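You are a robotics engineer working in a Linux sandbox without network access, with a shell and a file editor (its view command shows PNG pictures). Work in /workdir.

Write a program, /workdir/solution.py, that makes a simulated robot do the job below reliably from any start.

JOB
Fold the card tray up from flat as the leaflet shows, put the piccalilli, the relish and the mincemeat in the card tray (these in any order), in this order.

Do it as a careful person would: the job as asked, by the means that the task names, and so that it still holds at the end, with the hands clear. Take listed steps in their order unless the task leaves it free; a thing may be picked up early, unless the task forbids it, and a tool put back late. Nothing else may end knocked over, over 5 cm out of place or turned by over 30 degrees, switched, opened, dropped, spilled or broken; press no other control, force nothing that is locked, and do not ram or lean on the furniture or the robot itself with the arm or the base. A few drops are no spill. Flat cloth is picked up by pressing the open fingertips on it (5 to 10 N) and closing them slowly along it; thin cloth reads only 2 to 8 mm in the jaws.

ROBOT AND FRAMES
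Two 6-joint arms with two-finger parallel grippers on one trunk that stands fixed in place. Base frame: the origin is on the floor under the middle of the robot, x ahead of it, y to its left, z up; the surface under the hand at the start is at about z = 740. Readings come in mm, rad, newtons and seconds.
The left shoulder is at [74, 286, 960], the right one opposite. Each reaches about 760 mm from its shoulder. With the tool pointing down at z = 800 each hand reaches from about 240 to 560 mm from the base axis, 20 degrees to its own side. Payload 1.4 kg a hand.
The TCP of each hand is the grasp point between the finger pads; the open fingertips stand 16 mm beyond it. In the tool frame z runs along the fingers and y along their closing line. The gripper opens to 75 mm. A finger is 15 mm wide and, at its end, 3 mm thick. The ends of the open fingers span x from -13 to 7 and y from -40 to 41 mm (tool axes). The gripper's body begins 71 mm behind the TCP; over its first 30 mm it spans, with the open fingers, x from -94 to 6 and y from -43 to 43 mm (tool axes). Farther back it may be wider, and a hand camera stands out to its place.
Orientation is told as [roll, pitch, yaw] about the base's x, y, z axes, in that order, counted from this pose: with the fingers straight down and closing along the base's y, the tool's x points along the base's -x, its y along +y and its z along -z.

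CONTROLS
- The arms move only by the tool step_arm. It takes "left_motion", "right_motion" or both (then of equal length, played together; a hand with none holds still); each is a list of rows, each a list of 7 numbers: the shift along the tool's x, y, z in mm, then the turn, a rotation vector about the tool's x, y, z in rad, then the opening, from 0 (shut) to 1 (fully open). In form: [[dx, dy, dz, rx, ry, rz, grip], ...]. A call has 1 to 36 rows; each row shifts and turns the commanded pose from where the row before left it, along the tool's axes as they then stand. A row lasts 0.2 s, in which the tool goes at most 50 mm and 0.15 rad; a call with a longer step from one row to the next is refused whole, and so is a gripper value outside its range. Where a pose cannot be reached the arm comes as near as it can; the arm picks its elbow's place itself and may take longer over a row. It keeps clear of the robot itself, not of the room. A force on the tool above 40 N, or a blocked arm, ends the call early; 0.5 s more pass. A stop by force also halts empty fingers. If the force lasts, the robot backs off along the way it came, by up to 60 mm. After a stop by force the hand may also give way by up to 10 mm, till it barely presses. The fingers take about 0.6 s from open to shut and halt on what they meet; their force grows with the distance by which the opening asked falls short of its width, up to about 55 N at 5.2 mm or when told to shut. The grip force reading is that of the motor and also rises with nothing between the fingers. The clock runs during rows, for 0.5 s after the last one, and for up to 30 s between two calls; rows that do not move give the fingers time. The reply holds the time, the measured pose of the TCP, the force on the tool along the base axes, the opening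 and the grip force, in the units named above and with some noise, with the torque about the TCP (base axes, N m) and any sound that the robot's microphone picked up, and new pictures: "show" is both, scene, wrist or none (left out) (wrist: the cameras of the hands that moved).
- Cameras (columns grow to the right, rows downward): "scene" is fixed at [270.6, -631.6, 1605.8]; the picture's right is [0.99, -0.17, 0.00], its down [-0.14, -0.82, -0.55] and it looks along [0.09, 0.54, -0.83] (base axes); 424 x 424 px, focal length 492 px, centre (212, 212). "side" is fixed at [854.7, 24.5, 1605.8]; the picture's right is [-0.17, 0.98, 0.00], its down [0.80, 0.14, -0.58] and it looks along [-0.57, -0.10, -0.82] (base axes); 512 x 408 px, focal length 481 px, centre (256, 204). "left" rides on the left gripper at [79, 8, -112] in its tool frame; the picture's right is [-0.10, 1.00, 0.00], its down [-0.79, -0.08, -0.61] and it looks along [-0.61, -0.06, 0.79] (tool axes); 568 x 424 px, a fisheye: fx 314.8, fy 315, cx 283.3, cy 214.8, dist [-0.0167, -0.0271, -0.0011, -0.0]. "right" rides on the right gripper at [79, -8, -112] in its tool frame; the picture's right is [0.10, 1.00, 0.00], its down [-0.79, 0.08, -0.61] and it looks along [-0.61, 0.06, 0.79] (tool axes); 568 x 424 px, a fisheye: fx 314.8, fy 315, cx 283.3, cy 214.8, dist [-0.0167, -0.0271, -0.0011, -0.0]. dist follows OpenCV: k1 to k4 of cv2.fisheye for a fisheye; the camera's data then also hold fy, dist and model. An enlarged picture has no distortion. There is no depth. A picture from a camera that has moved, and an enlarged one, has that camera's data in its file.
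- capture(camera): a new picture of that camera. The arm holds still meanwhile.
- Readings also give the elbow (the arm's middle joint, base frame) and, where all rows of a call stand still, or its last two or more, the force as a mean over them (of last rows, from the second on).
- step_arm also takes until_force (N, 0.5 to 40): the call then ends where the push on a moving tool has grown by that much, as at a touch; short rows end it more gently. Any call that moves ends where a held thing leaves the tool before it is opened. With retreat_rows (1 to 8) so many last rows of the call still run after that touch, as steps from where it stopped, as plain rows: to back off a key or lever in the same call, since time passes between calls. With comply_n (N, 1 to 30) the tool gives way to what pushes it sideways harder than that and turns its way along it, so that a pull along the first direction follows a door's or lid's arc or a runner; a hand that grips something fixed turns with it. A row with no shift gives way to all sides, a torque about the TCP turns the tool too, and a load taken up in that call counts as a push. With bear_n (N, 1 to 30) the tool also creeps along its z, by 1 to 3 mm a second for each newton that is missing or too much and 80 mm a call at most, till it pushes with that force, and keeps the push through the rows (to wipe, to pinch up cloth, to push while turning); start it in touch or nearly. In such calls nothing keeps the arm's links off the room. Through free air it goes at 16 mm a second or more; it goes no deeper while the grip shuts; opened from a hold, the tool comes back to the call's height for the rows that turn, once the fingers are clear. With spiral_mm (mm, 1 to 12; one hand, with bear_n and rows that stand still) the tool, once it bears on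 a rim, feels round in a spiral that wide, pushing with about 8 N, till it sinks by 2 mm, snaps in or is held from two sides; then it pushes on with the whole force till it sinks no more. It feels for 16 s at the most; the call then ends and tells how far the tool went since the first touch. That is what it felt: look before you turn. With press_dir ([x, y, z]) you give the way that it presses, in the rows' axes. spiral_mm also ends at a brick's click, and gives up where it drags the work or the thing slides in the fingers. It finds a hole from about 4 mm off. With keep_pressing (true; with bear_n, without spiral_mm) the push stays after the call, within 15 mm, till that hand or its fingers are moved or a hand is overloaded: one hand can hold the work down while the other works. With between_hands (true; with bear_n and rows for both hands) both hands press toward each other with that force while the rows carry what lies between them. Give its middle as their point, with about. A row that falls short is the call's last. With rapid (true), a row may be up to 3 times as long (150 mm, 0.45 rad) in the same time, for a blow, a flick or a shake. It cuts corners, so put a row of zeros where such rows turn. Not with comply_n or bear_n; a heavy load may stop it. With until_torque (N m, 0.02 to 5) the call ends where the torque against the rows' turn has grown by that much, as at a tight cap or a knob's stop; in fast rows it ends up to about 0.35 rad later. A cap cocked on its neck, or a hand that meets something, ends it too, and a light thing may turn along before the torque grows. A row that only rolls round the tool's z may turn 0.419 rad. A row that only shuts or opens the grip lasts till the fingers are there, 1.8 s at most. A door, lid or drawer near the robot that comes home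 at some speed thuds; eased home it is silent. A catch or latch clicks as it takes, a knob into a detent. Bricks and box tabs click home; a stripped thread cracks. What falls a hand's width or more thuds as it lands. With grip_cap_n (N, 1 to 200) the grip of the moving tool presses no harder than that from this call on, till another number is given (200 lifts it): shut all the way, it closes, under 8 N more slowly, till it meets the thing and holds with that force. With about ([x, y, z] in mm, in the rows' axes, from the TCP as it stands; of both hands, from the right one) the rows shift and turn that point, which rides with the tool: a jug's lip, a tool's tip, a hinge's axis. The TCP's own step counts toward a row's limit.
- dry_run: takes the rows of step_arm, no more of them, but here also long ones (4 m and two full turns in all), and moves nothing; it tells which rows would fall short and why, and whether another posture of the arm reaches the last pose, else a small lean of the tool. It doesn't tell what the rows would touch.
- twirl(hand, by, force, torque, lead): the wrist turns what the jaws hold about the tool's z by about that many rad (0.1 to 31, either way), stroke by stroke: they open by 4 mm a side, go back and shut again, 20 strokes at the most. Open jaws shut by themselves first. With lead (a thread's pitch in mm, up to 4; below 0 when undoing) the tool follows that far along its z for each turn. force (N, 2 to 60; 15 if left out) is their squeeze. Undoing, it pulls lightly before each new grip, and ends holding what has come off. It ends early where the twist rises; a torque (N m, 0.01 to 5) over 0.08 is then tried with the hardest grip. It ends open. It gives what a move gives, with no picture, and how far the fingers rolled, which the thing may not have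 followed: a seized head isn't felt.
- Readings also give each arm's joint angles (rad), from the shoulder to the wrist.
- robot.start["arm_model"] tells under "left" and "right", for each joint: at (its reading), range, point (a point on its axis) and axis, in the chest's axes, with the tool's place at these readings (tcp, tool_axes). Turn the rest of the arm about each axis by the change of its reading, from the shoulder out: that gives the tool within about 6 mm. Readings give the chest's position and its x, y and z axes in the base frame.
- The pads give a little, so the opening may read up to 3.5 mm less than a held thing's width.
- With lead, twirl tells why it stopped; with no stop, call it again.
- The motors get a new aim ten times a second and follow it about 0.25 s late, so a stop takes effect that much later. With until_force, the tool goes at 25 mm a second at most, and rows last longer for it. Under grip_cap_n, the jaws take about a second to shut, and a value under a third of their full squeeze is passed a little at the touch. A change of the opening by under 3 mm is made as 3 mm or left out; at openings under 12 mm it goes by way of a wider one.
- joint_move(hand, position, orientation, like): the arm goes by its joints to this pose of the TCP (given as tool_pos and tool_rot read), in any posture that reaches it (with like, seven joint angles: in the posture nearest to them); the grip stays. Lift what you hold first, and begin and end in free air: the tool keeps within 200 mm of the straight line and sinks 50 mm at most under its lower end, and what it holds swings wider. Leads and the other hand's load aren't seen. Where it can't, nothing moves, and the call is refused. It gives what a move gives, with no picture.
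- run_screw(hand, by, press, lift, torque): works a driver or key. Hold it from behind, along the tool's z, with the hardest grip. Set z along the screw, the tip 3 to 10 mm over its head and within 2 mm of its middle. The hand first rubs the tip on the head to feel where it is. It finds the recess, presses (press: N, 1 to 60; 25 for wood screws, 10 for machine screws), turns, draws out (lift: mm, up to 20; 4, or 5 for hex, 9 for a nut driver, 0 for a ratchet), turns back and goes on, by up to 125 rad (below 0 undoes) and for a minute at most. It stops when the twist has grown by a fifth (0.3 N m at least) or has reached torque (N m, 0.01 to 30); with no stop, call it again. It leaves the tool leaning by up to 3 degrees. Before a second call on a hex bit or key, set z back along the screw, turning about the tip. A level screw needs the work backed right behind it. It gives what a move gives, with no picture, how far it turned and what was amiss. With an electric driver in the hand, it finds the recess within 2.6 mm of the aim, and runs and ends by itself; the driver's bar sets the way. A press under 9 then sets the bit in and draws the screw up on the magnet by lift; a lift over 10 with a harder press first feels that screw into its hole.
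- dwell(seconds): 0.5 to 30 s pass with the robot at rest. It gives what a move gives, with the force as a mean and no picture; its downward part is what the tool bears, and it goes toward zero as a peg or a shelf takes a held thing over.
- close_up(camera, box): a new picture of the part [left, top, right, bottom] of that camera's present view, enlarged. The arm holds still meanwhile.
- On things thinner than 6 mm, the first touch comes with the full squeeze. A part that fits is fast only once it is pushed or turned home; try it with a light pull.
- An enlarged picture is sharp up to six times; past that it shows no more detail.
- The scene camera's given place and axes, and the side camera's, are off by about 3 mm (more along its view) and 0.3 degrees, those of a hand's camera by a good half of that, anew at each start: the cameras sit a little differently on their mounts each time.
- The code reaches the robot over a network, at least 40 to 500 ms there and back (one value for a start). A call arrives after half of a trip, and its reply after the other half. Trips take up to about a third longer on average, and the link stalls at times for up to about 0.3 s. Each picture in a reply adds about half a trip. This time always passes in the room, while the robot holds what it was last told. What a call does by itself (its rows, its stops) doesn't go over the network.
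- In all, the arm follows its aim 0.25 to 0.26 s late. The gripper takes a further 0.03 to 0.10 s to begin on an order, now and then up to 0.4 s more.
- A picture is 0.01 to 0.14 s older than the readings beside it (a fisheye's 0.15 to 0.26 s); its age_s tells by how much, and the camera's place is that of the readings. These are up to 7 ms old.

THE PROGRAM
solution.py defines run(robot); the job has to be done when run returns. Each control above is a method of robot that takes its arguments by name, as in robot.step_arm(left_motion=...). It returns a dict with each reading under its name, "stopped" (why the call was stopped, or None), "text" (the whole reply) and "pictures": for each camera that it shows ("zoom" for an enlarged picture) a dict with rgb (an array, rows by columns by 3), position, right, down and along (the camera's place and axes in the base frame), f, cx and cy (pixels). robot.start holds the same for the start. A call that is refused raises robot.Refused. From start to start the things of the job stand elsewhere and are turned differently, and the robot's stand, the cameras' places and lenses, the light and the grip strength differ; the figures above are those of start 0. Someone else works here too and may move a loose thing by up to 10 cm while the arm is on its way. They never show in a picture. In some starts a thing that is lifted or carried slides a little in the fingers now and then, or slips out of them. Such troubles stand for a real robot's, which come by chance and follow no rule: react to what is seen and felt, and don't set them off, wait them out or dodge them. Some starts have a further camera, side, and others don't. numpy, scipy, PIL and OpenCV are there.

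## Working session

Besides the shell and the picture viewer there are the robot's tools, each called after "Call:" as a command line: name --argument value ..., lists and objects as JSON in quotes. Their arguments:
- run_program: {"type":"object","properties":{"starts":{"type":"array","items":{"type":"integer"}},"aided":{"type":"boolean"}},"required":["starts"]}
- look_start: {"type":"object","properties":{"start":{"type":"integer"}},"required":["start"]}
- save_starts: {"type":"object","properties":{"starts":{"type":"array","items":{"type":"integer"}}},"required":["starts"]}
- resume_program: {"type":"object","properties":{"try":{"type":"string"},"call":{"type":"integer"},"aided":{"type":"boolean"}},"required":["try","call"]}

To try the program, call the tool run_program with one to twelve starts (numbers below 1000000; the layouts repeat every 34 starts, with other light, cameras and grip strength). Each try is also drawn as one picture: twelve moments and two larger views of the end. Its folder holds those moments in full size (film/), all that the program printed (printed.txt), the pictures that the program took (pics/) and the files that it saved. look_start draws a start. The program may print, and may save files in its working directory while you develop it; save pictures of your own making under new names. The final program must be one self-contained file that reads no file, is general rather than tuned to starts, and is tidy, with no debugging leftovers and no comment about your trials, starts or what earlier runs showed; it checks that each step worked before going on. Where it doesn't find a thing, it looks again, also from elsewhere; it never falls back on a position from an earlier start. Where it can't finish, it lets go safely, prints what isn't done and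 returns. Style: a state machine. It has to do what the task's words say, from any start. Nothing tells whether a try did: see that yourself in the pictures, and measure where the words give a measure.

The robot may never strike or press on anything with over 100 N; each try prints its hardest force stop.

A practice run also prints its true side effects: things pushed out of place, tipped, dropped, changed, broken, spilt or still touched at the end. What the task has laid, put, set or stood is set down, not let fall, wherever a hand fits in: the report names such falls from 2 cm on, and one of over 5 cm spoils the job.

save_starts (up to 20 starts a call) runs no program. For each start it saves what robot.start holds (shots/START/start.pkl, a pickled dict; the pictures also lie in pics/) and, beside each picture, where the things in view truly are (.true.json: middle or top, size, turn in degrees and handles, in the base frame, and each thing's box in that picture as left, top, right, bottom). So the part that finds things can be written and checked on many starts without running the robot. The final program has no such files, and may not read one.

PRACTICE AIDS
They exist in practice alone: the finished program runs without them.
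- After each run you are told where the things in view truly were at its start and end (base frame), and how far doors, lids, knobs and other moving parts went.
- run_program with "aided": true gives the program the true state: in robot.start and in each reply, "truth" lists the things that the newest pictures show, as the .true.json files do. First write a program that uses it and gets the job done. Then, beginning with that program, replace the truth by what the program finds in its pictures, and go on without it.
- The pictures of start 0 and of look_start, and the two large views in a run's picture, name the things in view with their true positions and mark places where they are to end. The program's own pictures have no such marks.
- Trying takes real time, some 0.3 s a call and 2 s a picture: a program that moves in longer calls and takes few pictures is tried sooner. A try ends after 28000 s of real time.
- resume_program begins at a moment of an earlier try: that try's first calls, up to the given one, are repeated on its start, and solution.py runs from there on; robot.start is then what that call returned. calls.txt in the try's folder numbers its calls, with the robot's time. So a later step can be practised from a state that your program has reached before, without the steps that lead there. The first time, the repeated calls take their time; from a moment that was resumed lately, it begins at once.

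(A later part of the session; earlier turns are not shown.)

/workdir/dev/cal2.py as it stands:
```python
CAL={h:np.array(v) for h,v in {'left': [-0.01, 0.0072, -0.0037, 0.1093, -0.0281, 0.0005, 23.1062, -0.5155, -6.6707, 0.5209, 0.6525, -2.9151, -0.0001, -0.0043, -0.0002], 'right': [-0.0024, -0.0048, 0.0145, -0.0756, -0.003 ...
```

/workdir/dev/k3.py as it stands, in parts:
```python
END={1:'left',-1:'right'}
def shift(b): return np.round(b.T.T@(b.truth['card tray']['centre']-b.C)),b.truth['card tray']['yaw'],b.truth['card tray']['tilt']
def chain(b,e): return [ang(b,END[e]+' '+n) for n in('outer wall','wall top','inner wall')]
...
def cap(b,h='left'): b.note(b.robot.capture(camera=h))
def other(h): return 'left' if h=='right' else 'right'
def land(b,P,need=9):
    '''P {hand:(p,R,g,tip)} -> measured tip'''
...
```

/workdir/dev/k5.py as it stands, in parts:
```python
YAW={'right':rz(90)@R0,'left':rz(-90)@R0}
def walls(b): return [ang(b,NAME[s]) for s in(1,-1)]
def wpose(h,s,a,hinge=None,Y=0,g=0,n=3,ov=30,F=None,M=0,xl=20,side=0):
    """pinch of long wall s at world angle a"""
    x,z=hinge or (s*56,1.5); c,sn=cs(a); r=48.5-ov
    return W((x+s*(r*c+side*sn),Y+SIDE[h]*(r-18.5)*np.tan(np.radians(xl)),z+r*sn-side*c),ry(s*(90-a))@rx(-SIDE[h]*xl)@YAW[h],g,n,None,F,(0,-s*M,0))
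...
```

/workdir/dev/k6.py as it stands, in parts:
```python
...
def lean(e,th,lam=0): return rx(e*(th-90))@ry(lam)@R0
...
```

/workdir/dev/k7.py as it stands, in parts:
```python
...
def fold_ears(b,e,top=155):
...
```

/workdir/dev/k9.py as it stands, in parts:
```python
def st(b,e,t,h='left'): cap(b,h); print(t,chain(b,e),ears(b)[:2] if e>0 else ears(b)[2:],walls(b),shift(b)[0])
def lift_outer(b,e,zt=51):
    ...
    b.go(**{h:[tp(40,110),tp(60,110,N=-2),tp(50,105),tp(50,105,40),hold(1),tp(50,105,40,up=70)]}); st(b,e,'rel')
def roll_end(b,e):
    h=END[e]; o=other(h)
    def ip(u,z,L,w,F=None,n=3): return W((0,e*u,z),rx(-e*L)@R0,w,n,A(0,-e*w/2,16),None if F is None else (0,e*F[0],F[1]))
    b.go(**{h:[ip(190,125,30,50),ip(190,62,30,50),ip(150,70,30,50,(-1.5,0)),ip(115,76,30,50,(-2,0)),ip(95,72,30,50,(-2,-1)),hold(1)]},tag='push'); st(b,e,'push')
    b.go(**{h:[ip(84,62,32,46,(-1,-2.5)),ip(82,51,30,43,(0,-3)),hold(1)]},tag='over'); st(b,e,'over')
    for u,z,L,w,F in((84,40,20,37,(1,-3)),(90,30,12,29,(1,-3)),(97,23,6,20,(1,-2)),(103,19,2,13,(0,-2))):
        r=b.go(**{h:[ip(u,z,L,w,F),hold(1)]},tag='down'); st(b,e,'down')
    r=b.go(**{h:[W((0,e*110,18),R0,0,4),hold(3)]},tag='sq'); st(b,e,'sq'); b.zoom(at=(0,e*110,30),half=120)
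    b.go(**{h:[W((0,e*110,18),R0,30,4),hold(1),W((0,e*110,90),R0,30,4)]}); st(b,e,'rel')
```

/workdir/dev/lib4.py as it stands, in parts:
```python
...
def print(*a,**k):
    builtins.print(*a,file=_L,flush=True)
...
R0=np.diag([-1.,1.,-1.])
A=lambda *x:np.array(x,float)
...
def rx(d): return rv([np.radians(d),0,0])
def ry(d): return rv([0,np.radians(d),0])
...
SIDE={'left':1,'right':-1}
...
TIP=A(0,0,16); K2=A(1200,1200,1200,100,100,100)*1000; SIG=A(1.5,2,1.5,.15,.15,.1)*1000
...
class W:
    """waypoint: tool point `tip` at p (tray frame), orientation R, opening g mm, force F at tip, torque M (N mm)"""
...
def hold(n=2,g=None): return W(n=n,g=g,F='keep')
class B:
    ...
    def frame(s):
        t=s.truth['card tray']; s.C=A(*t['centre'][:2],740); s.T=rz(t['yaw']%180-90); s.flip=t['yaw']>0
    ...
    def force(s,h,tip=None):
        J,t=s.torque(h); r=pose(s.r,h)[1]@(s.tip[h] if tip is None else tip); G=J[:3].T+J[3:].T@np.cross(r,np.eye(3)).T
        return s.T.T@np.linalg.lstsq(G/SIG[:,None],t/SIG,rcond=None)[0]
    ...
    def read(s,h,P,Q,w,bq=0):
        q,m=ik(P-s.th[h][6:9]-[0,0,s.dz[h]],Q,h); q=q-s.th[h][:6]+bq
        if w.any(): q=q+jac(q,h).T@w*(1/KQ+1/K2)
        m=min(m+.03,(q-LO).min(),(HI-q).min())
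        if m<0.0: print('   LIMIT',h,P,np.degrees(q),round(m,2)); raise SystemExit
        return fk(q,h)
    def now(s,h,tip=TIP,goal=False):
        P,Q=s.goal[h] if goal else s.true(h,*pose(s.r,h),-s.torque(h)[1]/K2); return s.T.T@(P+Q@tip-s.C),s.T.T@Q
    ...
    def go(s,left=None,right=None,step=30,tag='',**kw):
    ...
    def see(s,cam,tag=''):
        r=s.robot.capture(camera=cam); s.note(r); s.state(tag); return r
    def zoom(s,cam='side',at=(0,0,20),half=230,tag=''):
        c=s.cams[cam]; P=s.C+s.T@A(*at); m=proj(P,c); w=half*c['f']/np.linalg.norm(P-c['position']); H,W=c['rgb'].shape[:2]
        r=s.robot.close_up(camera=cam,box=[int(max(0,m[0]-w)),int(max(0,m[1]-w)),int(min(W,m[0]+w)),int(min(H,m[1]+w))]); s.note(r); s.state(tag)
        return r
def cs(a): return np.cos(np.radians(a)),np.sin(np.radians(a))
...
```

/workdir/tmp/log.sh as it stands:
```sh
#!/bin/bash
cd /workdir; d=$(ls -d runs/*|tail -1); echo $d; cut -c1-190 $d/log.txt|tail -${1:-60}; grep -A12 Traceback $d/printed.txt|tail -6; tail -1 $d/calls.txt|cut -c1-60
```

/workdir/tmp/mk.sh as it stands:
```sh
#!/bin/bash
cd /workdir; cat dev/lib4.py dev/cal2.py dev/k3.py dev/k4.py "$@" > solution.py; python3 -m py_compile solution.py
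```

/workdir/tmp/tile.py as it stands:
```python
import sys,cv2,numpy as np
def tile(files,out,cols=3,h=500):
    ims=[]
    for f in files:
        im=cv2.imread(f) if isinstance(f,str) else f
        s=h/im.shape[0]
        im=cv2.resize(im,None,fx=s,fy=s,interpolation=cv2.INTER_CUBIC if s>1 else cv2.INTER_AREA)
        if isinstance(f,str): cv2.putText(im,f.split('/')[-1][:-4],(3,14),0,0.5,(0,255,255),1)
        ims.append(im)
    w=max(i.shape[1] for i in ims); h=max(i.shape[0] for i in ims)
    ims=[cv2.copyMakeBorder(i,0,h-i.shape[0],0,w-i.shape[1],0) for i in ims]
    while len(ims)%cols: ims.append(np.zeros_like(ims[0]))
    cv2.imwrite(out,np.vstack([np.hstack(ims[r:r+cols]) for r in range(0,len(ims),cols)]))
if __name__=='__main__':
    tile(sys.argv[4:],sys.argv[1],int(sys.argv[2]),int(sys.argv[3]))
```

```bash
cd /workdir; tmp/log.sh 70; ls $(ls -d runs/*|tail -1)/pics | grep zoom.png | tr '\n' ' '
```

```text
runs/066_start2
land ('r', array([  -2. , -222.9,   -1.5]), 9, -20) ('l', array([-2.7, 96.5,  2.7]), 9, -10)
mid 3.281316190743752 [-0.0, 15.1, 40.3] [  11.1 -185.    38. ] [-3.1  3.4 -2.1] [2. 8. 1.] 71.0 0
top [-0.1, 1.3, 60.3] [   6.8 -184.7   40.3] [ -3.3  11.5 -16.2] [2. 8. 1.] 71.0 0
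  == rel riw=30 rwt=3 liw=62 lwt=2 [1. 8. 1.] 71.0 0
rel [0.0, 3.2, 29.7] [1. 8. 1.] 71.0 0
pinch r p [-15.3 -16.8 164.2] e [0.8 1.1 0.3] ea [ 0.3 -0.  -0.2] F [-2.4 -4.  -1.4] w 3.5 gf 12.2 
pinch [17.7, 1.4] [-55.  -1.  89.] 69.0 58
over r p [ 35.7 -15.1  24.3] e [-1.6  2.8  4.1] ea [ 1.3 -0.2  0.3] F [ 0.5 -1.5 -5.4] w 2.8 gf 8.3 
over [134.2, 1.2] [-2.  3.  1.] 72.0 0
dx -4.458349344152552 (array([-2.,  0.,  2.]), 71.0, 1)
landed [  4.7 -22.6   3.2] [  3.7   2.6 -15. ]
a1 r p [  7.  -21.2   6.5] e [-1.5 -2.   1.8] ea [ 0.2 -0.2  0.2] F [ -3.9  -1.2 -23.2] w 51.5 gf 0.1 
a1 [107.7, 1.2] [-3. -0.  1.] 71.0 0
press r p [ 13.2 -22.4   8.4] e [ 4.7 -3.1  3.6] ea [-0.2 -1.6 -0.4] F [ -7.3   0.7 -20.5] w 19.5 gf 7.8 
press 17.680838037878306 [143.4, 1.2] [-8.  1.  1.] 71.0 0
  ==  fw=1 bw=144 rbe=-20 riw=30 rwt=3 lbe=-20 liw=62 lwt=2 [-8.  1.  1.] 71.0 0
rel [81.5, 1.1] [-10.   1.   1.] 71.0 0
pinch r p [-59.9 -19.8  76. ] e [ 0.4 -1.9  1.7] ea [-0.1 -1.1  0.2] F [ 0.1 -0.2  0.4] w 2.2 gf 53.2 
pinch [81.1, 18.2] [ 9.  3. 29.] 72.0 28
over r p [-38.1 -17.1  21.3] e [-0.1  0.8  0.4] ea [ 0.3 -0.5  0.3] F [-3.3 -1.6 -4.4] w 2.0 gf 53.3 
over [81.0, 132.2] [2. 4. 1.] 71.0 0
dx 0.5931419504869524 (array([1., 4., 2.]), 71.0, 0)
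landed [-15.5 -17.4   3.7] [  1.8   1.5 -12.7]
a1 r p [-19.4 -18.5   7.2] e [-7.  -4.8  2.5] ea [-1.5  0.6  0.2] F [  7.9   3.6 -22.7] w 51.0 gf 0.0 
a1 [81.0, 104.1] [1. 4. 1.] 71.0 0
press r p [-26.1 -16.7   9.3] e [-13.7  -3.    4.5] ea [-0.8  3.1 -0.5] F [  8.3   2.9 -24.1] w 18.8 gf 7.9 
press 17.680838037878306 [80.9, 142.6] [5. 5. 1.] 71.0 0
  ==  fw=143 bw=81 rfe=-18 rbe=-4 riw=29 rwt=3 lfe=-18 lbe=-4 liw=60 lwt=2 [5. 5. 1.] 71.0 0
rel [80.9, 80.3] [5. 5. 1.] 71.0 0
  ==  fw=80 bw=81 rfe=-3 rbe=-4 riw=29 rwt=3 lfe=-3 lbe=-4 liw=60 lwt=1 [5. 5. 1.] 71.0 0
77 180.2 s close_up
075_zoom.png 098_zoom.png 102_zoom.png 
```

```bash
cd /workdir
cat > dev/k11.py <<'E'
def raise_end(b,e,H=13):
    b.frame(); h=END[e]; o=other(h); w=42; tip=A(1,e*w/2,16)
    def wk(u,z,ph,F=None,n=3): return W((0,e*u,z),rx(e*ph)@R0,w,n,tip,None if F is None else (0,e*F[0],F[1]))
    def ho(z,F=None,n=3): return W((*p[:2],z),R0,0,n,None,F)
    b.go(**{h:[W((0,e*200,110),R0,w)],o:[W((0,-e*95,110),R0,0)]})
    L=land(b,{h:((0,e*221,0),rx(-6*e)@R0,w,tip),o:((0,-e*95,3),R0,0,TIP)}); p,q=L[o],L[h]; z0=q[2]
    b.go(**{h:[wk(e*q[1],z0,-6,(0,-6),2),wk(214,z0,-6,(-H,-6),5),hold()],o:[ho(p[2],(0,0,-20),2),ho(p[2],(0,e*H*.5,-20),5),hold()]})
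    du=e*b.now(h,tip)[0][1]-214.2
    if du<-12: print('missed',du); raise SystemExit
    def arc(th,n=2,k=1):
        c,s=cs(th); N=k*np.interp(th,[25,60],[H,7]); T=k*np.interp(th,[0,15,60],[1,1.5,2]); r=np.interp(th,[15,50],[50,47])
        return wk(214.2-r+r*c+du,z0+r*s,np.interp(th,[0,20,70],[-6,8,0]),(-N*c-T*s,-N*s+T*c),n)
    b.go(**{h:[arc(t,3) for t in(7,15,25,35,45)]+[arc(t) for t in(60,75,88)]+[hold(2)]}); cap(b,o); cap(b,h); print('top',du,chain(b,e),b.now(h,tip)[0],b.force(h),*shift(b))
    b.go(**{h:[wk(195+du,42,0),wk(222+du,42,0),wk(215,110,0)],o:[hold(6),ho(p[2],None,2),ho(60),W((0,-e*200,130))]}); cap(b,h); print('rel',chain(b,e),*shift(b))
def flap(e,a,th,g=0,ov=28,n=3,F=None,lam=0,L=51.5):
    p=A(113.3,1.5)+L*A(*cs(a))+(49.4-ov)*A(*cs(th)); return W((0,e*p[0],p[1]),lean(e,th,lam),g,n,None,F)
def pinch_flap(b,e,lam=0):
    h=END[e]; R=lean(e,50,lam); lo=lambda u,z,w,n=3:W((0,e*u,z),R,w,n,A(0,e*w/2,16))
    b.go(**{h:[lo(235,60,70),lo(232,9,70),lo(196,8,70),lo(192,10,30),flap(e,0,50,lam=lam),hold(2)]},tag='flap'); cap(b,h); print('flap',chain(b,e),*shift(b))
def raise_wall(b,s,e=1,goal=156):
    b.frame(); h=END[e]; o=other(h); th=60
    rho,lam,aw,top=(-58,0,80,135) if s>0 else (28,-32,48,133)
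    piv=A(-s*105,0,0) if s>0 else A(57,0,0)
    def hp(ov=28,g=0,r=0,n=3,th=th):
        P=A(*flap(e,0,th,ov=ov).p)+[(28-ov)*np.tan(np.radians(lam)),0,0]
        return W(piv+ry(r)@(P-piv)+[0,0,2*(r!=0)],ry(r)@lean(e,th,lam),g,n)
    if s>0:
        pinch_flap(b,e); b.go(**{h:[hp(th=a) for a in(70,90,112)]+[hold(2)]+[hp(th=a) for a in(90,th)]}); cap(b,h); print('handle',chain(b,e),*shift(b))
    else: b.go(**{h:[hp(-40,36),hp(0,36),hp(28,36),hp(n=4),hold(2)]})
    hinge=lambda r:(piv+ry(r)@(A(s*56.5,0,1.5)-piv))[[0,2]].tolist(); Y=-e*15
    sd=30*np.sin(np.radians(aw-abs(rho)))
    wp=lambda *a,**k:wpose(o,s,*a,Y=Y,**{'ov':26,**k})
    b.go(**{h:[hp(r=rho*k/4) for k in(1,2,3,4)]+[hold(1)]})
    b.go(**{o:[wp(aw,hinge(rho),ov=-35,g=70,side=sd),wp(aw,hinge(rho),g=70,side=sd),wp(aw,hinge(rho),n=6),hold(2)]},tag='pinch'); cap(b,h); print('pinch',walls(b),*shift(b))
    b.go(**{h:[hp(g=36,r=rho),hold(1),hp(-30,36,r=rho),W((0,e*260,170),R0)]})
    b.go(**{o:[wp(aw+(95-aw)*k/4,hinge(rho*(1-k/4)),M=50*k) for k in(1,2,3,4)]+[wp(a,M=220,F=(0,0,-4),n=4) for a in(115,top)]+[hold(2)]+[wp(x,n=3) for x in(110,80)]+[hold(1)]})
    t=b.now(o)[0]; dx=t[0]-s*(56.5+22.5*cs(80)[0]); cap(b,h); print('dx',dx,walls(b),shift(b))
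    b.go(**{o:[wp(80,(s*56.5+dx,1.5),g=30,n=2),hold(1)]}); press_wall(b,s,o,dx,t[1],goal)
    b.go(**{o:[W((0,-e*200,150),YAW[o])]})
def press_wall(b,s,o,dx,Y,goal=156,an=0,xl=10,L=35):
    fy=s*SIDE[o]; R=lambda L:ry(-s*L)@rx(-SIDE[o]*xl)@YAW[o]
    ca,sa=cs(180-goal); w1=(1.5-4.5*ca+(56.5-an)*sa)/(cs(L)[1]*ca+cs(L)[0]*sa)
    def anchor(w,L,n=3,F=(0,-18),z=0,x=0): return W((s*(an+x)+dx,Y,3+4*cs(L)[1]+z),R(L),w,n,A(7,-fy*w/2,16),F and (-s*F[0],0,F[1]))
    b.go(**{o:[anchor(75,3,3,None,16,14),anchor(75,3,2,None,9),anchor(75,4,3,None,-9),hold(1)]}); p=b.now(o,b.tip[o])[0]; print('landed',p,b.force(o),shift(b))
    b.go(**{o:[anchor(75,6,2),anchor(71,20,3,(2,-20)),anchor(61,30,3,(3,-20)),anchor(46,L,4,(3,-21)),hold(1)]},tag='a1'); cap(b,other(o)); print('a1',walls(b),*shift(b))
    b.go(**{o:[anchor(w1,L,6,(3,-23)),hold(4)]},tag='press'); cap(b,other(o)); print('press',w1,walls(b),*shift(b)); b.zoom(half=160)
    b.go(**{o:[anchor(46,L),anchor(62,28),anchor(75,12),anchor(75,8,2,None,4),anchor(75,5,2,None,14,8),anchor(75,5,2,None,60,8)]}); cap(b,other(o)); print('rel',walls(b),*shift(b))
E
cat > dev/e41.py <<'E'
def run(robot):
    b=B(robot,CAL,(3.1,3.4)); b.frame()
    b.go(left=[W((-40,220,130))],right=[W((40,-200,130))])
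    raise_end(b,1); raise_end(b,-1); b.go(right=[W((0,-200,200),YAW['right'])],left=[W((0,220,150),R0)])
    raise_wall(b,1); raise_wall(b,-1); b.zoom()
E
tmp/mk.sh dev/k5.py dev/k6.py dev/k7.py dev/k9.py dev/k11.py dev/e41.py
```

```text
(no output)
```

Call:
resume_program --try "030_start2" --call 15 --aided true

```text
start 2: the program ran to its end; ended at 63 s after 15 calls; force stops 0; side effects: fete tray is still touched; fete tray left inner is still touched; picture: runs/067_start2/film.png
truly, at the start (base frame, mm): card tray middle [433.0, -54.0, 741.0], turned 94.0 degrees; piccalilli middle [446.0, 307.0, 775.0], turned -116.0 degrees; card tray inside top [429.0, -54.0, 743.0], turned 94.0 degrees; relish middle [494.0, -391.0, 775.0], turned -99.0 degrees; mincemeat middle [315.0, -364.0, 775.0], turned -59.0 degrees; card tray right back ear middle [345.0, 75.0, 741.0], turned to -0.0 degrees (shut 90.0, open 0.0); card tray back wall middle [353.0, -60.0, 741.0], turned to -0.0 degrees (shut 90.0, open 0.0); card tray right outer wall middle [424.0, 83.0, 741.0], turned to 0.0 degrees (shut 90.0, open 0.0); card tray right wall top middle [422.0, 110.0, 741.0], turned to -0.0 degrees (shut 90.0, open 0.0); card tray right inner wall middle [420.0, 137.0, 741.0], turned to -0.0 degrees (shut 90.0, open 0.0); card tray left back ear middle [363.0, -194.0, 741.0], turned to 0.0 degrees (shut 90.0, open 0.0); card tray left inner wall middle [446.0, -245.0, 741.0], turned to -0.0 degrees (shut 90.0, open 0.0); card tray right front ear middle [503.0, 85.0, 741.0], turned to 0.0 degrees (shut 90.0, open 0.0); card tray left wall top middle [445.0, -219.0, 741.0], turned to -0.0 degrees (shut 90.0, open 0.0); card tray left outer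 wall middle [443.0, -191.0, 741.0], turned to 0.0 degrees (shut 90.0, open 0.0); card tray front wall middle [514.0, -49.0, 741.0], turned to -0.0 degrees (shut 90.0, open 0.0)
truly, at the end (base frame, mm): card tray middle [382.0, -32.0, 741.0], turned 72.0 degrees; piccalilli middle [446.0, 307.0, 775.0], turned -116.0 degrees; card tray inside top [378.0, -31.0, 743.0], turned 72.0 degrees; relish middle [494.0, -391.0, 775.0], turned -99.0 degrees; mincemeat middle [315.0, -364.0, 775.0], turned -59.0 degrees; card tray left inner wall middle [322.0, -214.0, 742.0], turned to -1.1 degrees (shut 90.0, open 0.0); card tray left wall top middle [330.0, -189.0, 743.0], turned to -0.9 degrees (shut 90.0, open 0.0); card tray left outer wall middle [339.0, -163.0, 742.0], turned to 1.3 degrees (shut 90.0, open 0.0); card tray right outer wall middle [425.0, 98.0, 742.0], turned to 0.1 degrees (shut 90.0, open 0.0); card tray right wall top middle [434.0, 124.0, 742.0], turned to 2.0 degrees (shut 90.0, open 0.0); card tray left front ear middle [415.0, -185.0, 742.0], turned to 0.2 degrees (shut 90.0, open 0.0); card tray right front ear middle [500.0, 70.0, 742.0], turned to 0.2 degrees (shut 90.0, open 0.0); card tray right back ear middle [349.0, 120.0, 742.0], turned to 0.2 degrees (shut 90.0, open 0.0); card tray left back ear middle [265.0, -135.0, 742.0], turned to 0.2 degrees (shut 90.0, open 0.0); card tray front wall middle [459.0, -58.0, 742.0], turned to 0.2 degrees (shut 90.0, open 0.0); card tray back wall middle [306.0, -7.0, 742.0], turned to 0.2 degrees (shut 90.0, open 0.0)
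truly, parts that move: card tray right back ear turns from 90 (shut) to 0 (open) degrees: -0 at the start, -0 to 0.2 on the way, 0.2 at the end; card tray back wall turns from 90 (shut) to 0 (open) degrees: -0 at the start, -0 to 0.2 on the way, 0.2 at the end; card tray right outer wall turns from 90 (shut) to 0 (open) degrees: 0 at the start, -0.1 to 0.2 on the way, 0.1 at the end; card tray right wall top turns from 90 (shut) to 0 (open) degrees: -0 at the start, -0 to 7.1 on the way, 2 at the end; card tray right inner wall turns from 90 (shut) to 0 (open) degrees: -0 at the start, -0 to 79.6 on the way, 40.1 at the end; card tray left back ear turns from 90 (shut) to 0 (open) degrees: 0 at the start, 0 to 0.2 on the way, 0.2 at the end; card tray left inner wall turns from 90 (shut) to 0 (open) degrees: -0 at the start, -1.1 to -0 on the way, -1.1 at the end; card tray right front ear turns from 90 (shut) to 0 (open) degrees: 0 at the start, 0 to 0.2 on the way, 0.2 at the end
```

```bash
cd /workdir; tmp/log.sh 70; ls $(ls -d runs/*|tail -1)/pics | grep zoom.png | tr '\n' ' '
```

```text
runs/067_start2
land ('l', array([  2.9, 220.2,  -0.2]), 9, -12) ('r', array([ -2.5, -95.8,   1.8]), 9, -12)
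top -2.7563275173764907 [-0.1, 6.3, 79.6] [ -1.5 171.7  47.4] [ 1.8 -5.2 -6.9] [0. 0. 1.] 70.0 0
rel [0.0, 2.2, 40.1] [-0.  1.  1.] 70.0 0
land ('r', array([  -1. , -221.3,   -1.7]), 9, -17) ('l', array([-0.8, 93.8,  2.7]), 9, -9)
missed -17.566693438532297
30 63.2 s step_arm
```

```bash
cd /workdir; sed -i 's/def raise_end(b,e,H=13)/def raise_end(b,e,H=12)/; s/ho(p\[2\],(0,e\*H\*.5,-20),5)/ho(p[2],(0,e*H*.8,-22),5)/; s/o:\[hold(6),ho(p\[2\],None,2)/o:[ho(p[2],(0,0,-18)),hold(3),ho(p[2],None,2)/' dev/k11.py
python3 - <<'E'
s=open('/workdir/dev/k11.py').read()
s=s.replace("+[arc(t) for t in(60,75,88)]+[hold(2)]})","+[arc(t) for t in(60,75,88)]+[hold(2)],o:[hold(6),ho(p[2],(0,e*5,-20),9),ho(p[2],(0,e*2,-20),6)]})")
open('/workdir/dev/k11.py','w').write(s)
E
tmp/mk.sh dev/k5.py dev/k6.py dev/k7.py dev/k9.py dev/k11.py dev/e41.py
```

```text
(no output)
```

Call:
resume_program --try "030_start2" --call 15 --aided true

```text
start 2: the program ran to its end; ended at 175 s after 59 calls; force stops 0; side effects: none; picture: runs/068_start2/film.png
truly, at the start (base frame, mm): card tray middle [433.0, -54.0, 741.0], turned 94.0 degrees; piccalilli middle [446.0, 307.0, 775.0], turned -116.0 degrees; card tray inside top [429.0, -54.0, 743.0], turned 94.0 degrees; relish middle [494.0, -391.0, 775.0], turned -99.0 degrees; mincemeat middle [315.0, -364.0, 775.0], turned -59.0 degrees; card tray right back ear middle [345.0, 75.0, 741.0], turned to -0.0 degrees (shut 90.0, open 0.0); card tray back wall middle [353.0, -60.0, 741.0], turned to -0.0 degrees (shut 90.0, open 0.0); card tray right outer wall middle [424.0, 83.0, 741.0], turned to 0.0 degrees (shut 90.0, open 0.0); card tray right wall top middle [422.0, 110.0, 741.0], turned to -0.0 degrees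 (shut 90.0, open 0.0); card tray right inner wall middle [420.0, 137.0, 741.0], turned to -0.0 degrees (shut 90.0, open 0.0); card tray left back ear middle [363.0, -194.0, 741.0], turned to 0.0 degrees (shut 90.0, open 0.0); card tray left inner wall middle [446.0, -245.0, 741.0], turned to -0.0 degrees (shut 90.0, open 0.0); card tray right front ear middle [503.0, 85.0, 741.0], turned to 0.0 degrees (shut 90.0, open 0.0); card tray left wall top middle [445.0, -219.0, 741.0], turned to -0.0 degrees (shut 90.0, open 0.0); card tray left outer wall middle [443.0, -191.0, 741.0], turned to 0.0 degrees (shut 90.0, open 0.0); card tray front wall middle [514.0, -49.0, 741.0], turned to -0.0 degrees (shut 90.0, open 0.0)
truly, at the end (base frame, mm): card tray middle [388.0, -62.0, 741.0], turned 69.0 degrees; piccalilli middle [446.0, 307.0, 775.0], turned -116.0 degrees; card tray inside top [384.0, -60.0, 743.0], turned 69.0 degrees; relish middle [494.0, -391.0, 775.0], turned -99.0 degrees; mincemeat middle [315.0, -364.0, 775.0], turned -59.0 degrees; card tray left inner wall middle [320.0, -235.0, 758.0], turned to 39.8 degrees (shut 90.0, open 0.0); card tray left back ear middle [280.0, -164.0, 764.0], turned to -5.6 degrees (shut 90.0, open 0.0); card tray left wall top middle [328.0, -215.0, 742.0], turned to 0.8 degrees (shut 90.0, open 0.0); card tray left front ear middle [397.0, -210.0, 764.0], turned to -3.5 degrees (shut 90.0, open 0.0); card tray left outer wall middle [338.0, -190.0, 742.0], turned to 0.5 degrees (shut 90.0, open 0.0); card tray right inner wall middle [454.0, 108.0, 761.0], turned to 51.9 degrees (shut 90.0, open 0.0); card tray right wall top middle [447.0, 92.0, 742.0], turned to 1.2 degrees (shut 90.0, open 0.0); card tray right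 back ear middle [378.0, 86.0, 764.0], turned to -5.6 degrees (shut 90.0, open 0.0); card tray right outer wall middle [438.0, 66.0, 742.0], turned to 0.3 degrees (shut 90.0, open 0.0); card tray right front ear middle [494.0, 41.0, 764.0], turned to -3.5 degrees (shut 90.0, open 0.0); card tray back wall middle [331.0, -40.0, 765.0], turned to 80.3 degrees (shut 90.0, open 0.0)
truly, parts that move: card tray right back ear turns from 90 (shut) to 0 (open) degrees: -0 at the start, -22 to -0 on the way, -5.6 at the end; card tray back wall turns from 90 (shut) to 0 (open) degrees: -0 at the start, -0 to 144.2 on the way, 80.3 at the end; card tray right outer wall turns from 90 (shut) to 0 (open) degrees: 0 at the start, -3.1 to 1.8 on the way, 0.3 at the end; card tray right wall top turns from 90 (shut) to 0 (open) degrees: -0 at the start, -0 to 6 on the way, 1.2 at the end; card tray right inner wall turns from 90 (shut) to 0 (open) degrees: -0 at the start, -0 to 82.7 on the way, 51.9 at the end; card tray left back ear turns from 90 (shut) to 0 (open) degrees: 0 at the start, -22 to 0.1 on the way, -5.6 at the end; card tray left inner wall turns from 90 (shut) to 0 (open) degrees: -0 at the start, -0.1 to 80.1 on the way, 39.8 at the end; card tray right front ear turns from 90 (shut) to 0 (open) degrees: 0 at the start, -18.5 to 0.1 on the way, -3.5 at the end
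```

```bash
cd /workdir; tmp/log.sh 70; ls $(ls -d runs/*|tail -1)/pics | grep zoom.png | tr '\n' ' '
```

```text
runs/068_start2
land ('l', array([  2.9, 220.2,  -0.2]), 9, -12) ('r', array([ -2.5, -95.8,   1.8]), 9, -12)
top -2.740776395302902 [-0.1, 5.3, 82.7] [  3.7 168.7  47.6] [-4.3 -2.8 -6.2] [0. 0. 1.] 70.0 0
rel [-0.0, 1.2, 42.2] [0. 0. 1.] 70.0 0
land ('r', array([   0.2, -221.3,   -1.7]), 9, -19) ('l', array([-0.9, 94.5,  2.8]), 9, -9)
top 3.7573925609776495 [-0.1, 5.3, 80.1] [   2.8 -173.9   45.5] [ 1.1  4.8 -7.1] [1. 0. 1.] 70.0 0
rel [-0.0, 1.0, 40.6] [1. 0. 1.] 70.0 0
flap l p [ -0.5 176.8  21.5] e [-0.5 -1.7  3.6] ea [-0.7  0.2  0.5] F [-0.5 -0.5 -1.2] w 2.0 gf 53.2 
flap [-0.0, 1.6, 47.6] [-0. -8.  2.] 70.0 0
handle [-0.2, 0.1, 58.9] [ 1. -7.  2.] 70.0 0
pinch r p [-12.8 -14.1 161.9] e [4.  2.3 2. ] ea [ 0.9 -0.2 -0.4] F [-4.1 -3.8 -2.8] w 2.0 gf 53.2 
pinch [21.6, 3.6] [-52.  -7.  87.] 69.0 57
dx 7.112177498731256 [82.1, 1.2] (array([ 9., -3.,  2.]), 70.0, 0)
landed [  9.9 -11.6   3.7] [ -2.5  -3.1 -13.3] (array([ 6., -4.,  1.]), 70.0, 0)
a1 r p [  8.4 -17.9   5.8] e [ 1.3 -3.2  0.5] ea [-0.4  0.4 -0.6] F [ -4.8   1.1 -21.7] w 44.2 gf 0.0 
a1 [122.1, 1.1] [ 5. -5.  1.] 70.0 0
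press r p [ 13.5 -17.5   7.8] e [ 6.4 -2.8  2.5] ea [ 0.  -1.2 -1. ] F [ -9.3   1.6 -21.7] w 24.8 gf 5.3 
press 23.763932382518632 [142.8, 1.1] [-2. -4.  1.] 70.0 0
  ==  fw=1 bw=143 rbe=-18 riw=40 row=1 rwt=1 lbe=-18 liw=52 lwt=1 [-2. -4.  1.] 70.0 0
rel [80.0, 1.1] [-2. -4.  1.] 70.0 0
pinch r p [-56.6 -17.7  70.5] e [ 0.9 -1.2 -0.8] ea [-0.7 -0.3 -0.1] F [1.  0.2 1.4] w 3.5 gf 10.9 
pinch [79.6, 16.3] [ 9. -3. 29.] 71.0 27
dx 3.7938334307109614 [79.6, 78.7] (array([ 3., -3.,  2.]), 70.0, 1)
landed [  4.3 -15.2   3. ] [  2.9   2.1 -14.4] (array([11., -3.,  1.]), 70.0, 0)
a1 r p [  0.4 -15.6   6.8] e [-3.4 -3.5  1.5] ea [-1.4  0.3 -0.3] F [  9.5   3.6 -22.2] w 45.0 gf 0.0 
a1 [79.5, 121.0] [12. -3.  1.] 70.0 0
press r p [ -2.3 -12.3   8.1] e [-6.1 -0.1  2.8] ea [-0.4  1.4 -0.7] F [  8.6   0.5 -25.4] w 24.5 gf 5.3 
press 23.763932382518632 [79.4, 144.1] [19. -3.  1.] 69.0 0
  ==  fw=144 bw=79 rfe=-22 rbe=-4 riw=40 rwt=1 lfe=-22 lbe=-4 liw=52 lwt=1 [19. -3.  1.] 69.0 0
rel [79.4, 80.3] [19. -3.  1.] 69.0 0
  ==  fw=80 bw=79 rfe=-6 rbe=-4 riw=40 rwt=1 lfe=-6 lbe=-4 liw=52 lwt=1 [19. -3.  1.] 69.0 0
74 174.9 s close_up
070_zoom.png 092_zoom.png 097_zoom.png 
```

```bash
cd /workdir
cat > dev/e42.py <<'E'
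def run(robot):
    b=B(robot,CAL,(3.1,3.4)); b.frame(); o='right'; s=1
    wp=lambda *a,**k:wpose(o,s,*a,Y=-15,**{'ov':26,**k})
    b.go(right=[wp(82,g=40,ov=-30),wp(82,g=40),wp(82,n=3),hold(2)])
    for T in(0,10,30,90):
        b.go(right=[wp(a,M=m,F=(0,0,-4),n=4) for a,m in((110,150),(142,400))]+[hold(2)],tag='top'); cap(b); a0=walls(b)
        for k in range(T//10): robot.dwell(seconds=10)
        b.go(right=[wp(x,n=3) for x in(110,84)]+[wp(84,g=30),hold(3)]); cap(b); a1=walls(b); robot.dwell(seconds=15); cap(b); print(T,a0,a1,walls(b),shift(b))
        b.go(right=[wp(84,n=3),hold(2)])
E
tmp/mk.sh dev/k5.py dev/k6.py dev/k7.py dev/k9.py dev/k11.py dev/e42.py
```

```text
(no output)
```

Call:
resume_program --try "068_start2" --call 74 --aided true

```text
start 2: the program ran to its end; ended at 433 s after 45 calls; force stops 0; side effects: fete tray front is still touched; picture: runs/069_start2/film.png
truly, at the start (base frame, mm): card tray middle [433.0, -54.0, 741.0], turned 94.0 degrees; piccalilli middle [446.0, 307.0, 775.0], turned -116.0 degrees; card tray inside top [429.0, -54.0, 743.0], turned 94.0 degrees; relish middle [494.0, -391.0, 775.0], turned -99.0 degrees; mincemeat middle [315.0, -364.0, 775.0], turned -59.0 degrees; card tray right back ear middle [345.0, 75.0, 741.0], turned to -0.0 degrees (shut 90.0, open 0.0); card tray back wall middle [353.0, -60.0, 741.0], turned to -0.0 degrees (shut 90.0, open 0.0); card tray right outer wall middle [424.0, 83.0, 741.0], turned to 0.0 degrees (shut 90.0, open 0.0); card tray right wall top middle [422.0, 110.0, 741.0], turned to -0.0 degrees (shut 90.0, open 0.0); card tray right inner wall middle [420.0, 137.0, 741.0], turned to -0.0 degrees (shut 90.0, open 0.0); card tray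 left back ear middle [363.0, -194.0, 741.0], turned to 0.0 degrees (shut 90.0, open 0.0); card tray left inner wall middle [446.0, -245.0, 741.0], turned to -0.0 degrees (shut 90.0, open 0.0); card tray right front ear middle [503.0, 85.0, 741.0], turned to 0.0 degrees (shut 90.0, open 0.0); card tray left wall top middle [445.0, -219.0, 741.0], turned to -0.0 degrees (shut 90.0, open 0.0); card tray left outer wall middle [443.0, -191.0, 741.0], turned to 0.0 degrees (shut 90.0, open 0.0); card tray front wall middle [514.0, -49.0, 741.0], turned to -0.0 degrees (shut 90.0, open 0.0)
truly, at the end (base frame, mm): card tray middle [389.0, -54.0, 742.0], turned 69.0 degrees; piccalilli middle [446.0, 307.0, 775.0], turned -116.0 degrees; card tray inside top [386.0, -53.0, 743.0], turned 69.0 degrees; relish middle [494.0, -391.0, 775.0], turned -99.0 degrees; mincemeat middle [315.0, -364.0, 775.0], turned -59.0 degrees; card tray front wall middle [445.0, -75.0, 766.0], turned to 83.6 degrees (shut 90.0, open 0.0); card tray left front ear middle [398.0, -202.0, 765.0], turned to -5.5 degrees (shut 90.0, open 0.0); card tray left outer wall middle [340.0, -183.0, 742.0], turned to 0.2 degrees (shut 90.0, open 0.0); card tray back wall middle [331.0, -32.0, 765.0], turned to 77.0 degrees (shut 90.0, open 0.0); card tray left wall top middle [330.0, -208.0, 742.0], turned to 0.7 degrees (shut 90.0, open 0.0); card tray left back ear middle [281.0, -157.0, 763.0], turned to -5.6 degrees (shut 90.0, open 0.0); card tray left inner wall middle [323.0, -228.0, 758.0], turned to 39.7 degrees (shut 90.0, open 0.0); card tray right front ear middle [495.0, 49.0, 765.0], turned to -5.5 degrees (shut 90.0, open 0.0); card tray right inner wall middle [455.0, 116.0, 761.0],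 turned to 51.7 degrees (shut 90.0, open 0.0); card tray right outer wall middle [439.0, 74.0, 742.0], turned to 0.0 degrees (shut 90.0, open 0.0); card tray right wall top middle [449.0, 100.0, 742.0], turned to 1.1 degrees (shut 90.0, open 0.0)
truly, parts that move: card tray right back ear turns from 90 (shut) to 0 (open) degrees: -0 at the start, -22 to -0 on the way, -5.6 at the end; card tray back wall turns from 90 (shut) to 0 (open) degrees: -0 at the start, -0 to 144.2 on the way, 77 at the end; card tray right outer wall turns from 90 (shut) to 0 (open) degrees: 0 at the start, -3.1 to 1.8 on the way, 0 at the end; card tray right wall top turns from 90 (shut) to 0 (open) degrees: -0 at the start, -0 to 6 on the way, 1.1 at the end; card tray right inner wall turns from 90 (shut) to 0 (open) degrees: -0 at the start, -0 to 82.7 on the way, 51.7 at the end; card tray left back ear turns from 90 (shut) to 0 (open) degrees: 0 at the start, -22 to 0.1 on the way, -5.6 at the end; card tray left inner wall turns from 90 (shut) to 0 (open) degrees: -0 at the start, -0.1 to 80.1 on the way, 39.7 at the end; card tray right front ear turns from 90 (shut) to 0 (open) degrees: 0 at the start, -18.5 to 0.1 on the way, -5.5 at the end
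```

```bash
cd /workdir; tmp/log.sh 70
```

```text
runs/069_start2
top r p [ 39.6 -17.   20.3] e [ 1.3 -0.5  5. ] ea [ 0.5 -0.7 -0.7] F [ 1.4  0.5 -7.1] w 2.2 gf 53.6 
0 [141.9, 78.0] [81.9, 77.9] [81.9, 77.9] (array([3., 3., 1.]), 69.0, 0)
top r p [ 39.2 -16.2  20.1] e [0.9 0.3 4.8] ea [ 0.7 -0.9 -0.5] F [ 1.1 -0.5 -7.3] w 2.2 gf 53.0 
10 [142.0, 77.7] [84.6, 77.3] [84.6, 77.3] (array([2., 5., 1.]), 69.0, 0)
top r p [ 38.8 -16.6  19.2] e [ 0.6 -0.1  3.8] ea [ 0.6 -0.5 -0.3] F [ 1.5  0.9 -6.6] w 2.0 gf 53.2 
30 [141.7, 77.3] [84.6, 77.3] [84.6, 77.3] (array([-1.,  5.,  1.]), 69.0, 0)
top r p [ 39.1 -16.1  19.2] e [0.8 0.4 3.9] ea [ 0.5 -0.7 -0.6] F [ 1.  -0.6 -6.5] w 2.2 gf 53.0 
90 [141.9, 77.3] [84.8, 77.0] [84.8, 77.0] (array([2., 7., 1.]), 69.0, 0)
119 432.9 s step_arm
```

```bash
cd /workdir
python3 - <<'E'
s=open('/workdir/dev/k11.py').read()
s=s.replace("goal=156","goal=150").replace("hold(4)]},tag='press'); cap","hold(4)]},tag='press'); b.robot.dwell(seconds=12); cap")
s+='''def roll_end(b,e):
    h=END[e]; o=other(h)
    def op(u,z,L,w,F=None,n=3): return W((0,e*u,z),rx(-e*L)@R0,w,n,A(0,e*w/2,16),None if F is None else (0,e*F[0],F[1]))
    b.go(**{h:[op(200,90,50,75),op(185,50,50,75),op(150,21,50,75),op(135,27,50,75,(-1.5,0)),op(122,37,48,75,(-2.5,0)),op(122,38,38,52,(-2,-1)),hold(1)]},tag='push'); st(b,e,'push')
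    for u,z,L,w,F in((121,36,20,47,(-1,-3)),(120,32,5,39,(0,-3)),(118,24,0,27,(1,-3)),(117,19,0,16,(1,-2))):
        r=b.go(**{h:[op(u,z,L,w,F),hold(1)]},tag='down'); st(b,e,'down')
    r=b.go(**{h:[W((0,e*110,18),R0,0,4),hold(3)]},tag='sq'); st(b,e,'sq'); b.zoom(at=(0,e*110,30),half=120)
    b.go(**{h:[W((0,e*110,18),R0,30,4),hold(1),W((0,e*110,90),R0,30,4)]}); st(b,e,'rel')
'''
open('/workdir/dev/k11.py','w').write(s)
E
cat > dev/e43.py <<'E'
def run(robot):
    b=B(robot,CAL,(3.1,3.4)); b.frame(); o='right'
    for s in(1,-1):
        b.frame(); b.go(right=[W((s*50,-15,120),YAW[o],75)]); press_wall(b,s,o,0,-15)
    b.go(right=[W((0,-200,150),YAW[o])]); b.see('side')
    fold_ears(b,1); fold_ears(b,-1); lift_outer(b,1); roll_end(b,1)
E
tmp/mk.sh dev/k5.py dev/k6.py dev/k7.py dev/k9.py dev/k11.py dev/e43.py
```

```text
(no output)
```

Call:
resume_program --try "068_start2" --call 74 --aided true

```text
start 2: the program ran to its end; ended at 249 s after 28 calls; force stops 0; side effects: fete tray left side is still touched; picture: runs/070_start2/film.png
truly, at the start (base frame, mm): card tray middle [433.0, -54.0, 741.0], turned 94.0 degrees; piccalilli middle [446.0, 307.0, 775.0], turned -116.0 degrees; card tray inside top [429.0, -54.0, 743.0], turned 94.0 degrees; relish middle [494.0, -391.0, 775.0], turned -99.0 degrees; mincemeat middle [315.0, -364.0, 775.0], turned -59.0 degrees; card tray right back ear middle [345.0, 75.0, 741.0], turned to -0.0 degrees (shut 90.0, open 0.0); card tray back wall middle [353.0, -60.0, 741.0], turned to -0.0 degrees (shut 90.0, open 0.0); card tray right outer wall middle [424.0, 83.0, 741.0], turned to 0.0 degrees (shut 90.0, open 0.0); card tray right wall top middle [422.0, 110.0, 741.0], turned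 to -0.0 degrees (shut 90.0, open 0.0); card tray right inner wall middle [420.0, 137.0, 741.0], turned to -0.0 degrees (shut 90.0, open 0.0); card tray left back ear middle [363.0, -194.0, 741.0], turned to 0.0 degrees (shut 90.0, open 0.0); card tray left inner wall middle [446.0, -245.0, 741.0], turned to -0.0 degrees (shut 90.0, open 0.0); card tray right front ear middle [503.0, 85.0, 741.0], turned to 0.0 degrees (shut 90.0, open 0.0); card tray left wall top middle [445.0, -219.0, 741.0], turned to -0.0 degrees (shut 90.0, open 0.0); card tray left outer wall middle [443.0, -191.0, 741.0], turned to 0.0 degrees (shut 90.0, open 0.0); card tray front wall middle [514.0, -49.0, 741.0], turned to -0.0 degrees (shut 90.0, open 0.0)
truly, at the end (base frame, mm): card tray middle [388.0, -61.0, 741.0], turned 69.0 degrees; piccalilli middle [446.0, 307.0, 775.0], turned -116.0 degrees; card tray inside top [384.0, -60.0, 743.0], turned 69.0 degrees; relish middle [494.0, -391.0, 775.0], turned -99.0 degrees; mincemeat middle [315.0, -364.0, 775.0], turned -59.0 degrees; card tray left outer wall middle [338.0, -189.0, 741.0], turned to -0.0 degrees (shut 90.0, open 0.0); card tray left wall top middle [328.0, -215.0, 742.0], turned to 0.8 degrees (shut 90.0, open 0.0); card tray left inner wall middle [321.0, -235.0, 757.0], turned to 39.7 degrees (shut 90.0, open 0.0); card tray left back ear middle [281.0, -163.0, 764.0], turned to -13.3 degrees (shut 90.0, open 0.0); card tray left front ear middle [400.0, -209.0, 764.0], turned to -13.3 degrees (shut 90.0, open 0.0); card tray right inner wall middle [454.0, 109.0, 761.0], turned to 51.8 degrees (shut 90.0, open 0.0); card tray right wall top middle [448.0, 92.0, 742.0], turned to 1.2 degrees (shut 90.0, open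 0.0); card tray right back ear middle [378.0, 86.0, 764.0], turned to -13.3 degrees (shut 90.0, open 0.0); card tray back wall middle [334.0, -40.0, 766.0], turned to 87.4 degrees (shut 90.0, open 0.0); card tray right front ear middle [497.0, 40.0, 764.0], turned to -13.3 degrees (shut 90.0, open 0.0); card tray right outer wall middle [438.0, 67.0, 742.0], turned to 0.3 degrees (shut 90.0, open 0.0)
truly, parts that move: card tray right back ear turns from 90 (shut) to 0 (open) degrees: -0 at the start, -27.9 to -0 on the way, -13.3 at the end; card tray back wall turns from 90 (shut) to 0 (open) degrees: -0 at the start, -0 to 146.4 on the way, 87.4 at the end; card tray right outer wall turns from 90 (shut) to 0 (open) degrees: 0 at the start, 0 to 0.3 on the way, 0.3 at the end; card tray right wall top turns from 90 (shut) to 0 (open) degrees: -0 at the start, -0 to 1.2 on the way, 1.2 at the end; card tray right inner wall turns from 90 (shut) to 0 (open) degrees: -0 at the start, -0 to 51.9 on the way, 51.8 at the end; card tray left back ear turns from 90 (shut) to 0 (open) degrees: 0 at the start, -27.9 to 0 on the way, -13.3 at the end; card tray left inner wall turns from 90 (shut) to 0 (open) degrees: -0 at the start, -0 to 39.8 on the way, 39.7 at the end; card tray right front ear turns from 90 (shut) to 0 (open) degrees: 0 at the start, -27.9 to 0 on the way, -13.3 at the end
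```

```bash
cd /workdir; tmp/log.sh 90 | grep -v "^pinch\|^top [lr]\|^land\|^a1\|^done\|^slide l"
```

```text
runs/070_start2
press r p [  4.4 -17.    8. ] e [ 4.4 -2.   2.7] ea [-0.  -1.1 -0.3] F [ -9.   -1.5 -23.7] w 29.5 gf 5.2 
press 28.525503204050665 [146.5, 80.2] [-1.  1.  1.] 69.0 0
  ==  fw=80 bw=146 rfe=-6 rbe=-28 riw=40 rwt=1 lfe=-6 lbe=-28 liw=52 lwt=1 [-1.  1.  1.] 69.0 0
rel [87.5, 80.2] [-2.  0.  1.] 69.0 0
press r p [-10.6 -20.1   8.8] e [-10.6  -5.1   3.5] ea [-1.8  2.1 -0.3] F [  9.7   4.4 -26.6] w 29.5 gf 4.2 
press 28.525503204050665 [85.0, 146.4] [2. 1. 1.] 69.0 0
  ==  fw=146 bw=85 rfe=-28 rbe=-13 riw=40 rwt=1 lfe=-28 lbe=-13 liw=52 lwt=1 [2. 1. 1.] 69.0 0
rel [84.4, 87.4] [2. 1. 1.] 69.0 0
  ==  fw=87 bw=84 rfe=-13 rbe=-13 riw=40 rwt=1 lfe=-13 lbe=-13 liw=52 lwt=1 [2. 1. 1.] 69.0 0
   LIMIT left [497.8  53.1 841.4] [-33.7  75.9  14.   87.5   2.5  48.7] -0.07
102 248.6 s step_arm
```

```bash
cd /workdir; d=runs/070_start2/pics; ls $d | grep png | tr '\n' ' '; cut -c1-30 runs/070_start2/calls.txt | tail -29 | tr '\n' ';'; z=($(ls $d/*zoom.png | tail -2)); f=($(ls $d/*_left.png | tail -7)); python3 tmp/tile.py tmp/a.png 3 400 ${z[0]} ${z[1]} ${f[1]} ${f[3]} ${f[4]} ${f[5]}
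```

```text
100_zoom.png 102_scene.png 103_side.png 107_left.png 112_left.png 113_zoom.png 115_left.png 120_left.png 124_left.png 125_zoom.png 127_left.png 129_side.png 74 174.9 s close_up;75 176.4 s dwell;76 176.7 s capture;77 177.2 s capture;78 179.6 s step_arm;79 182.5 s step_arm;80 186.0 s step_arm;81 186.3 s capture;82 189.4 s step_arm;83 202.2 s dwell;84 202.6 s capture;85 203.1 s close_up;86 207.1 s step_arm;87 207.4 s capture;88 209.3 s step_arm;89 212.1 s step_arm;90 215.5 s step_arm;91 215.9 s capture;92 218.9 s step_arm;93 231.8 s dwell;94 232.1 s capture;95 232.7 s close_up;96 236.7 s step_arm;97 237.1 s capture;98 239.8 s step_arm;99 240.2 s capture;100 244.1 s step_arm;101 247.4 s step_arm;102 248.6 s step_arm;
```

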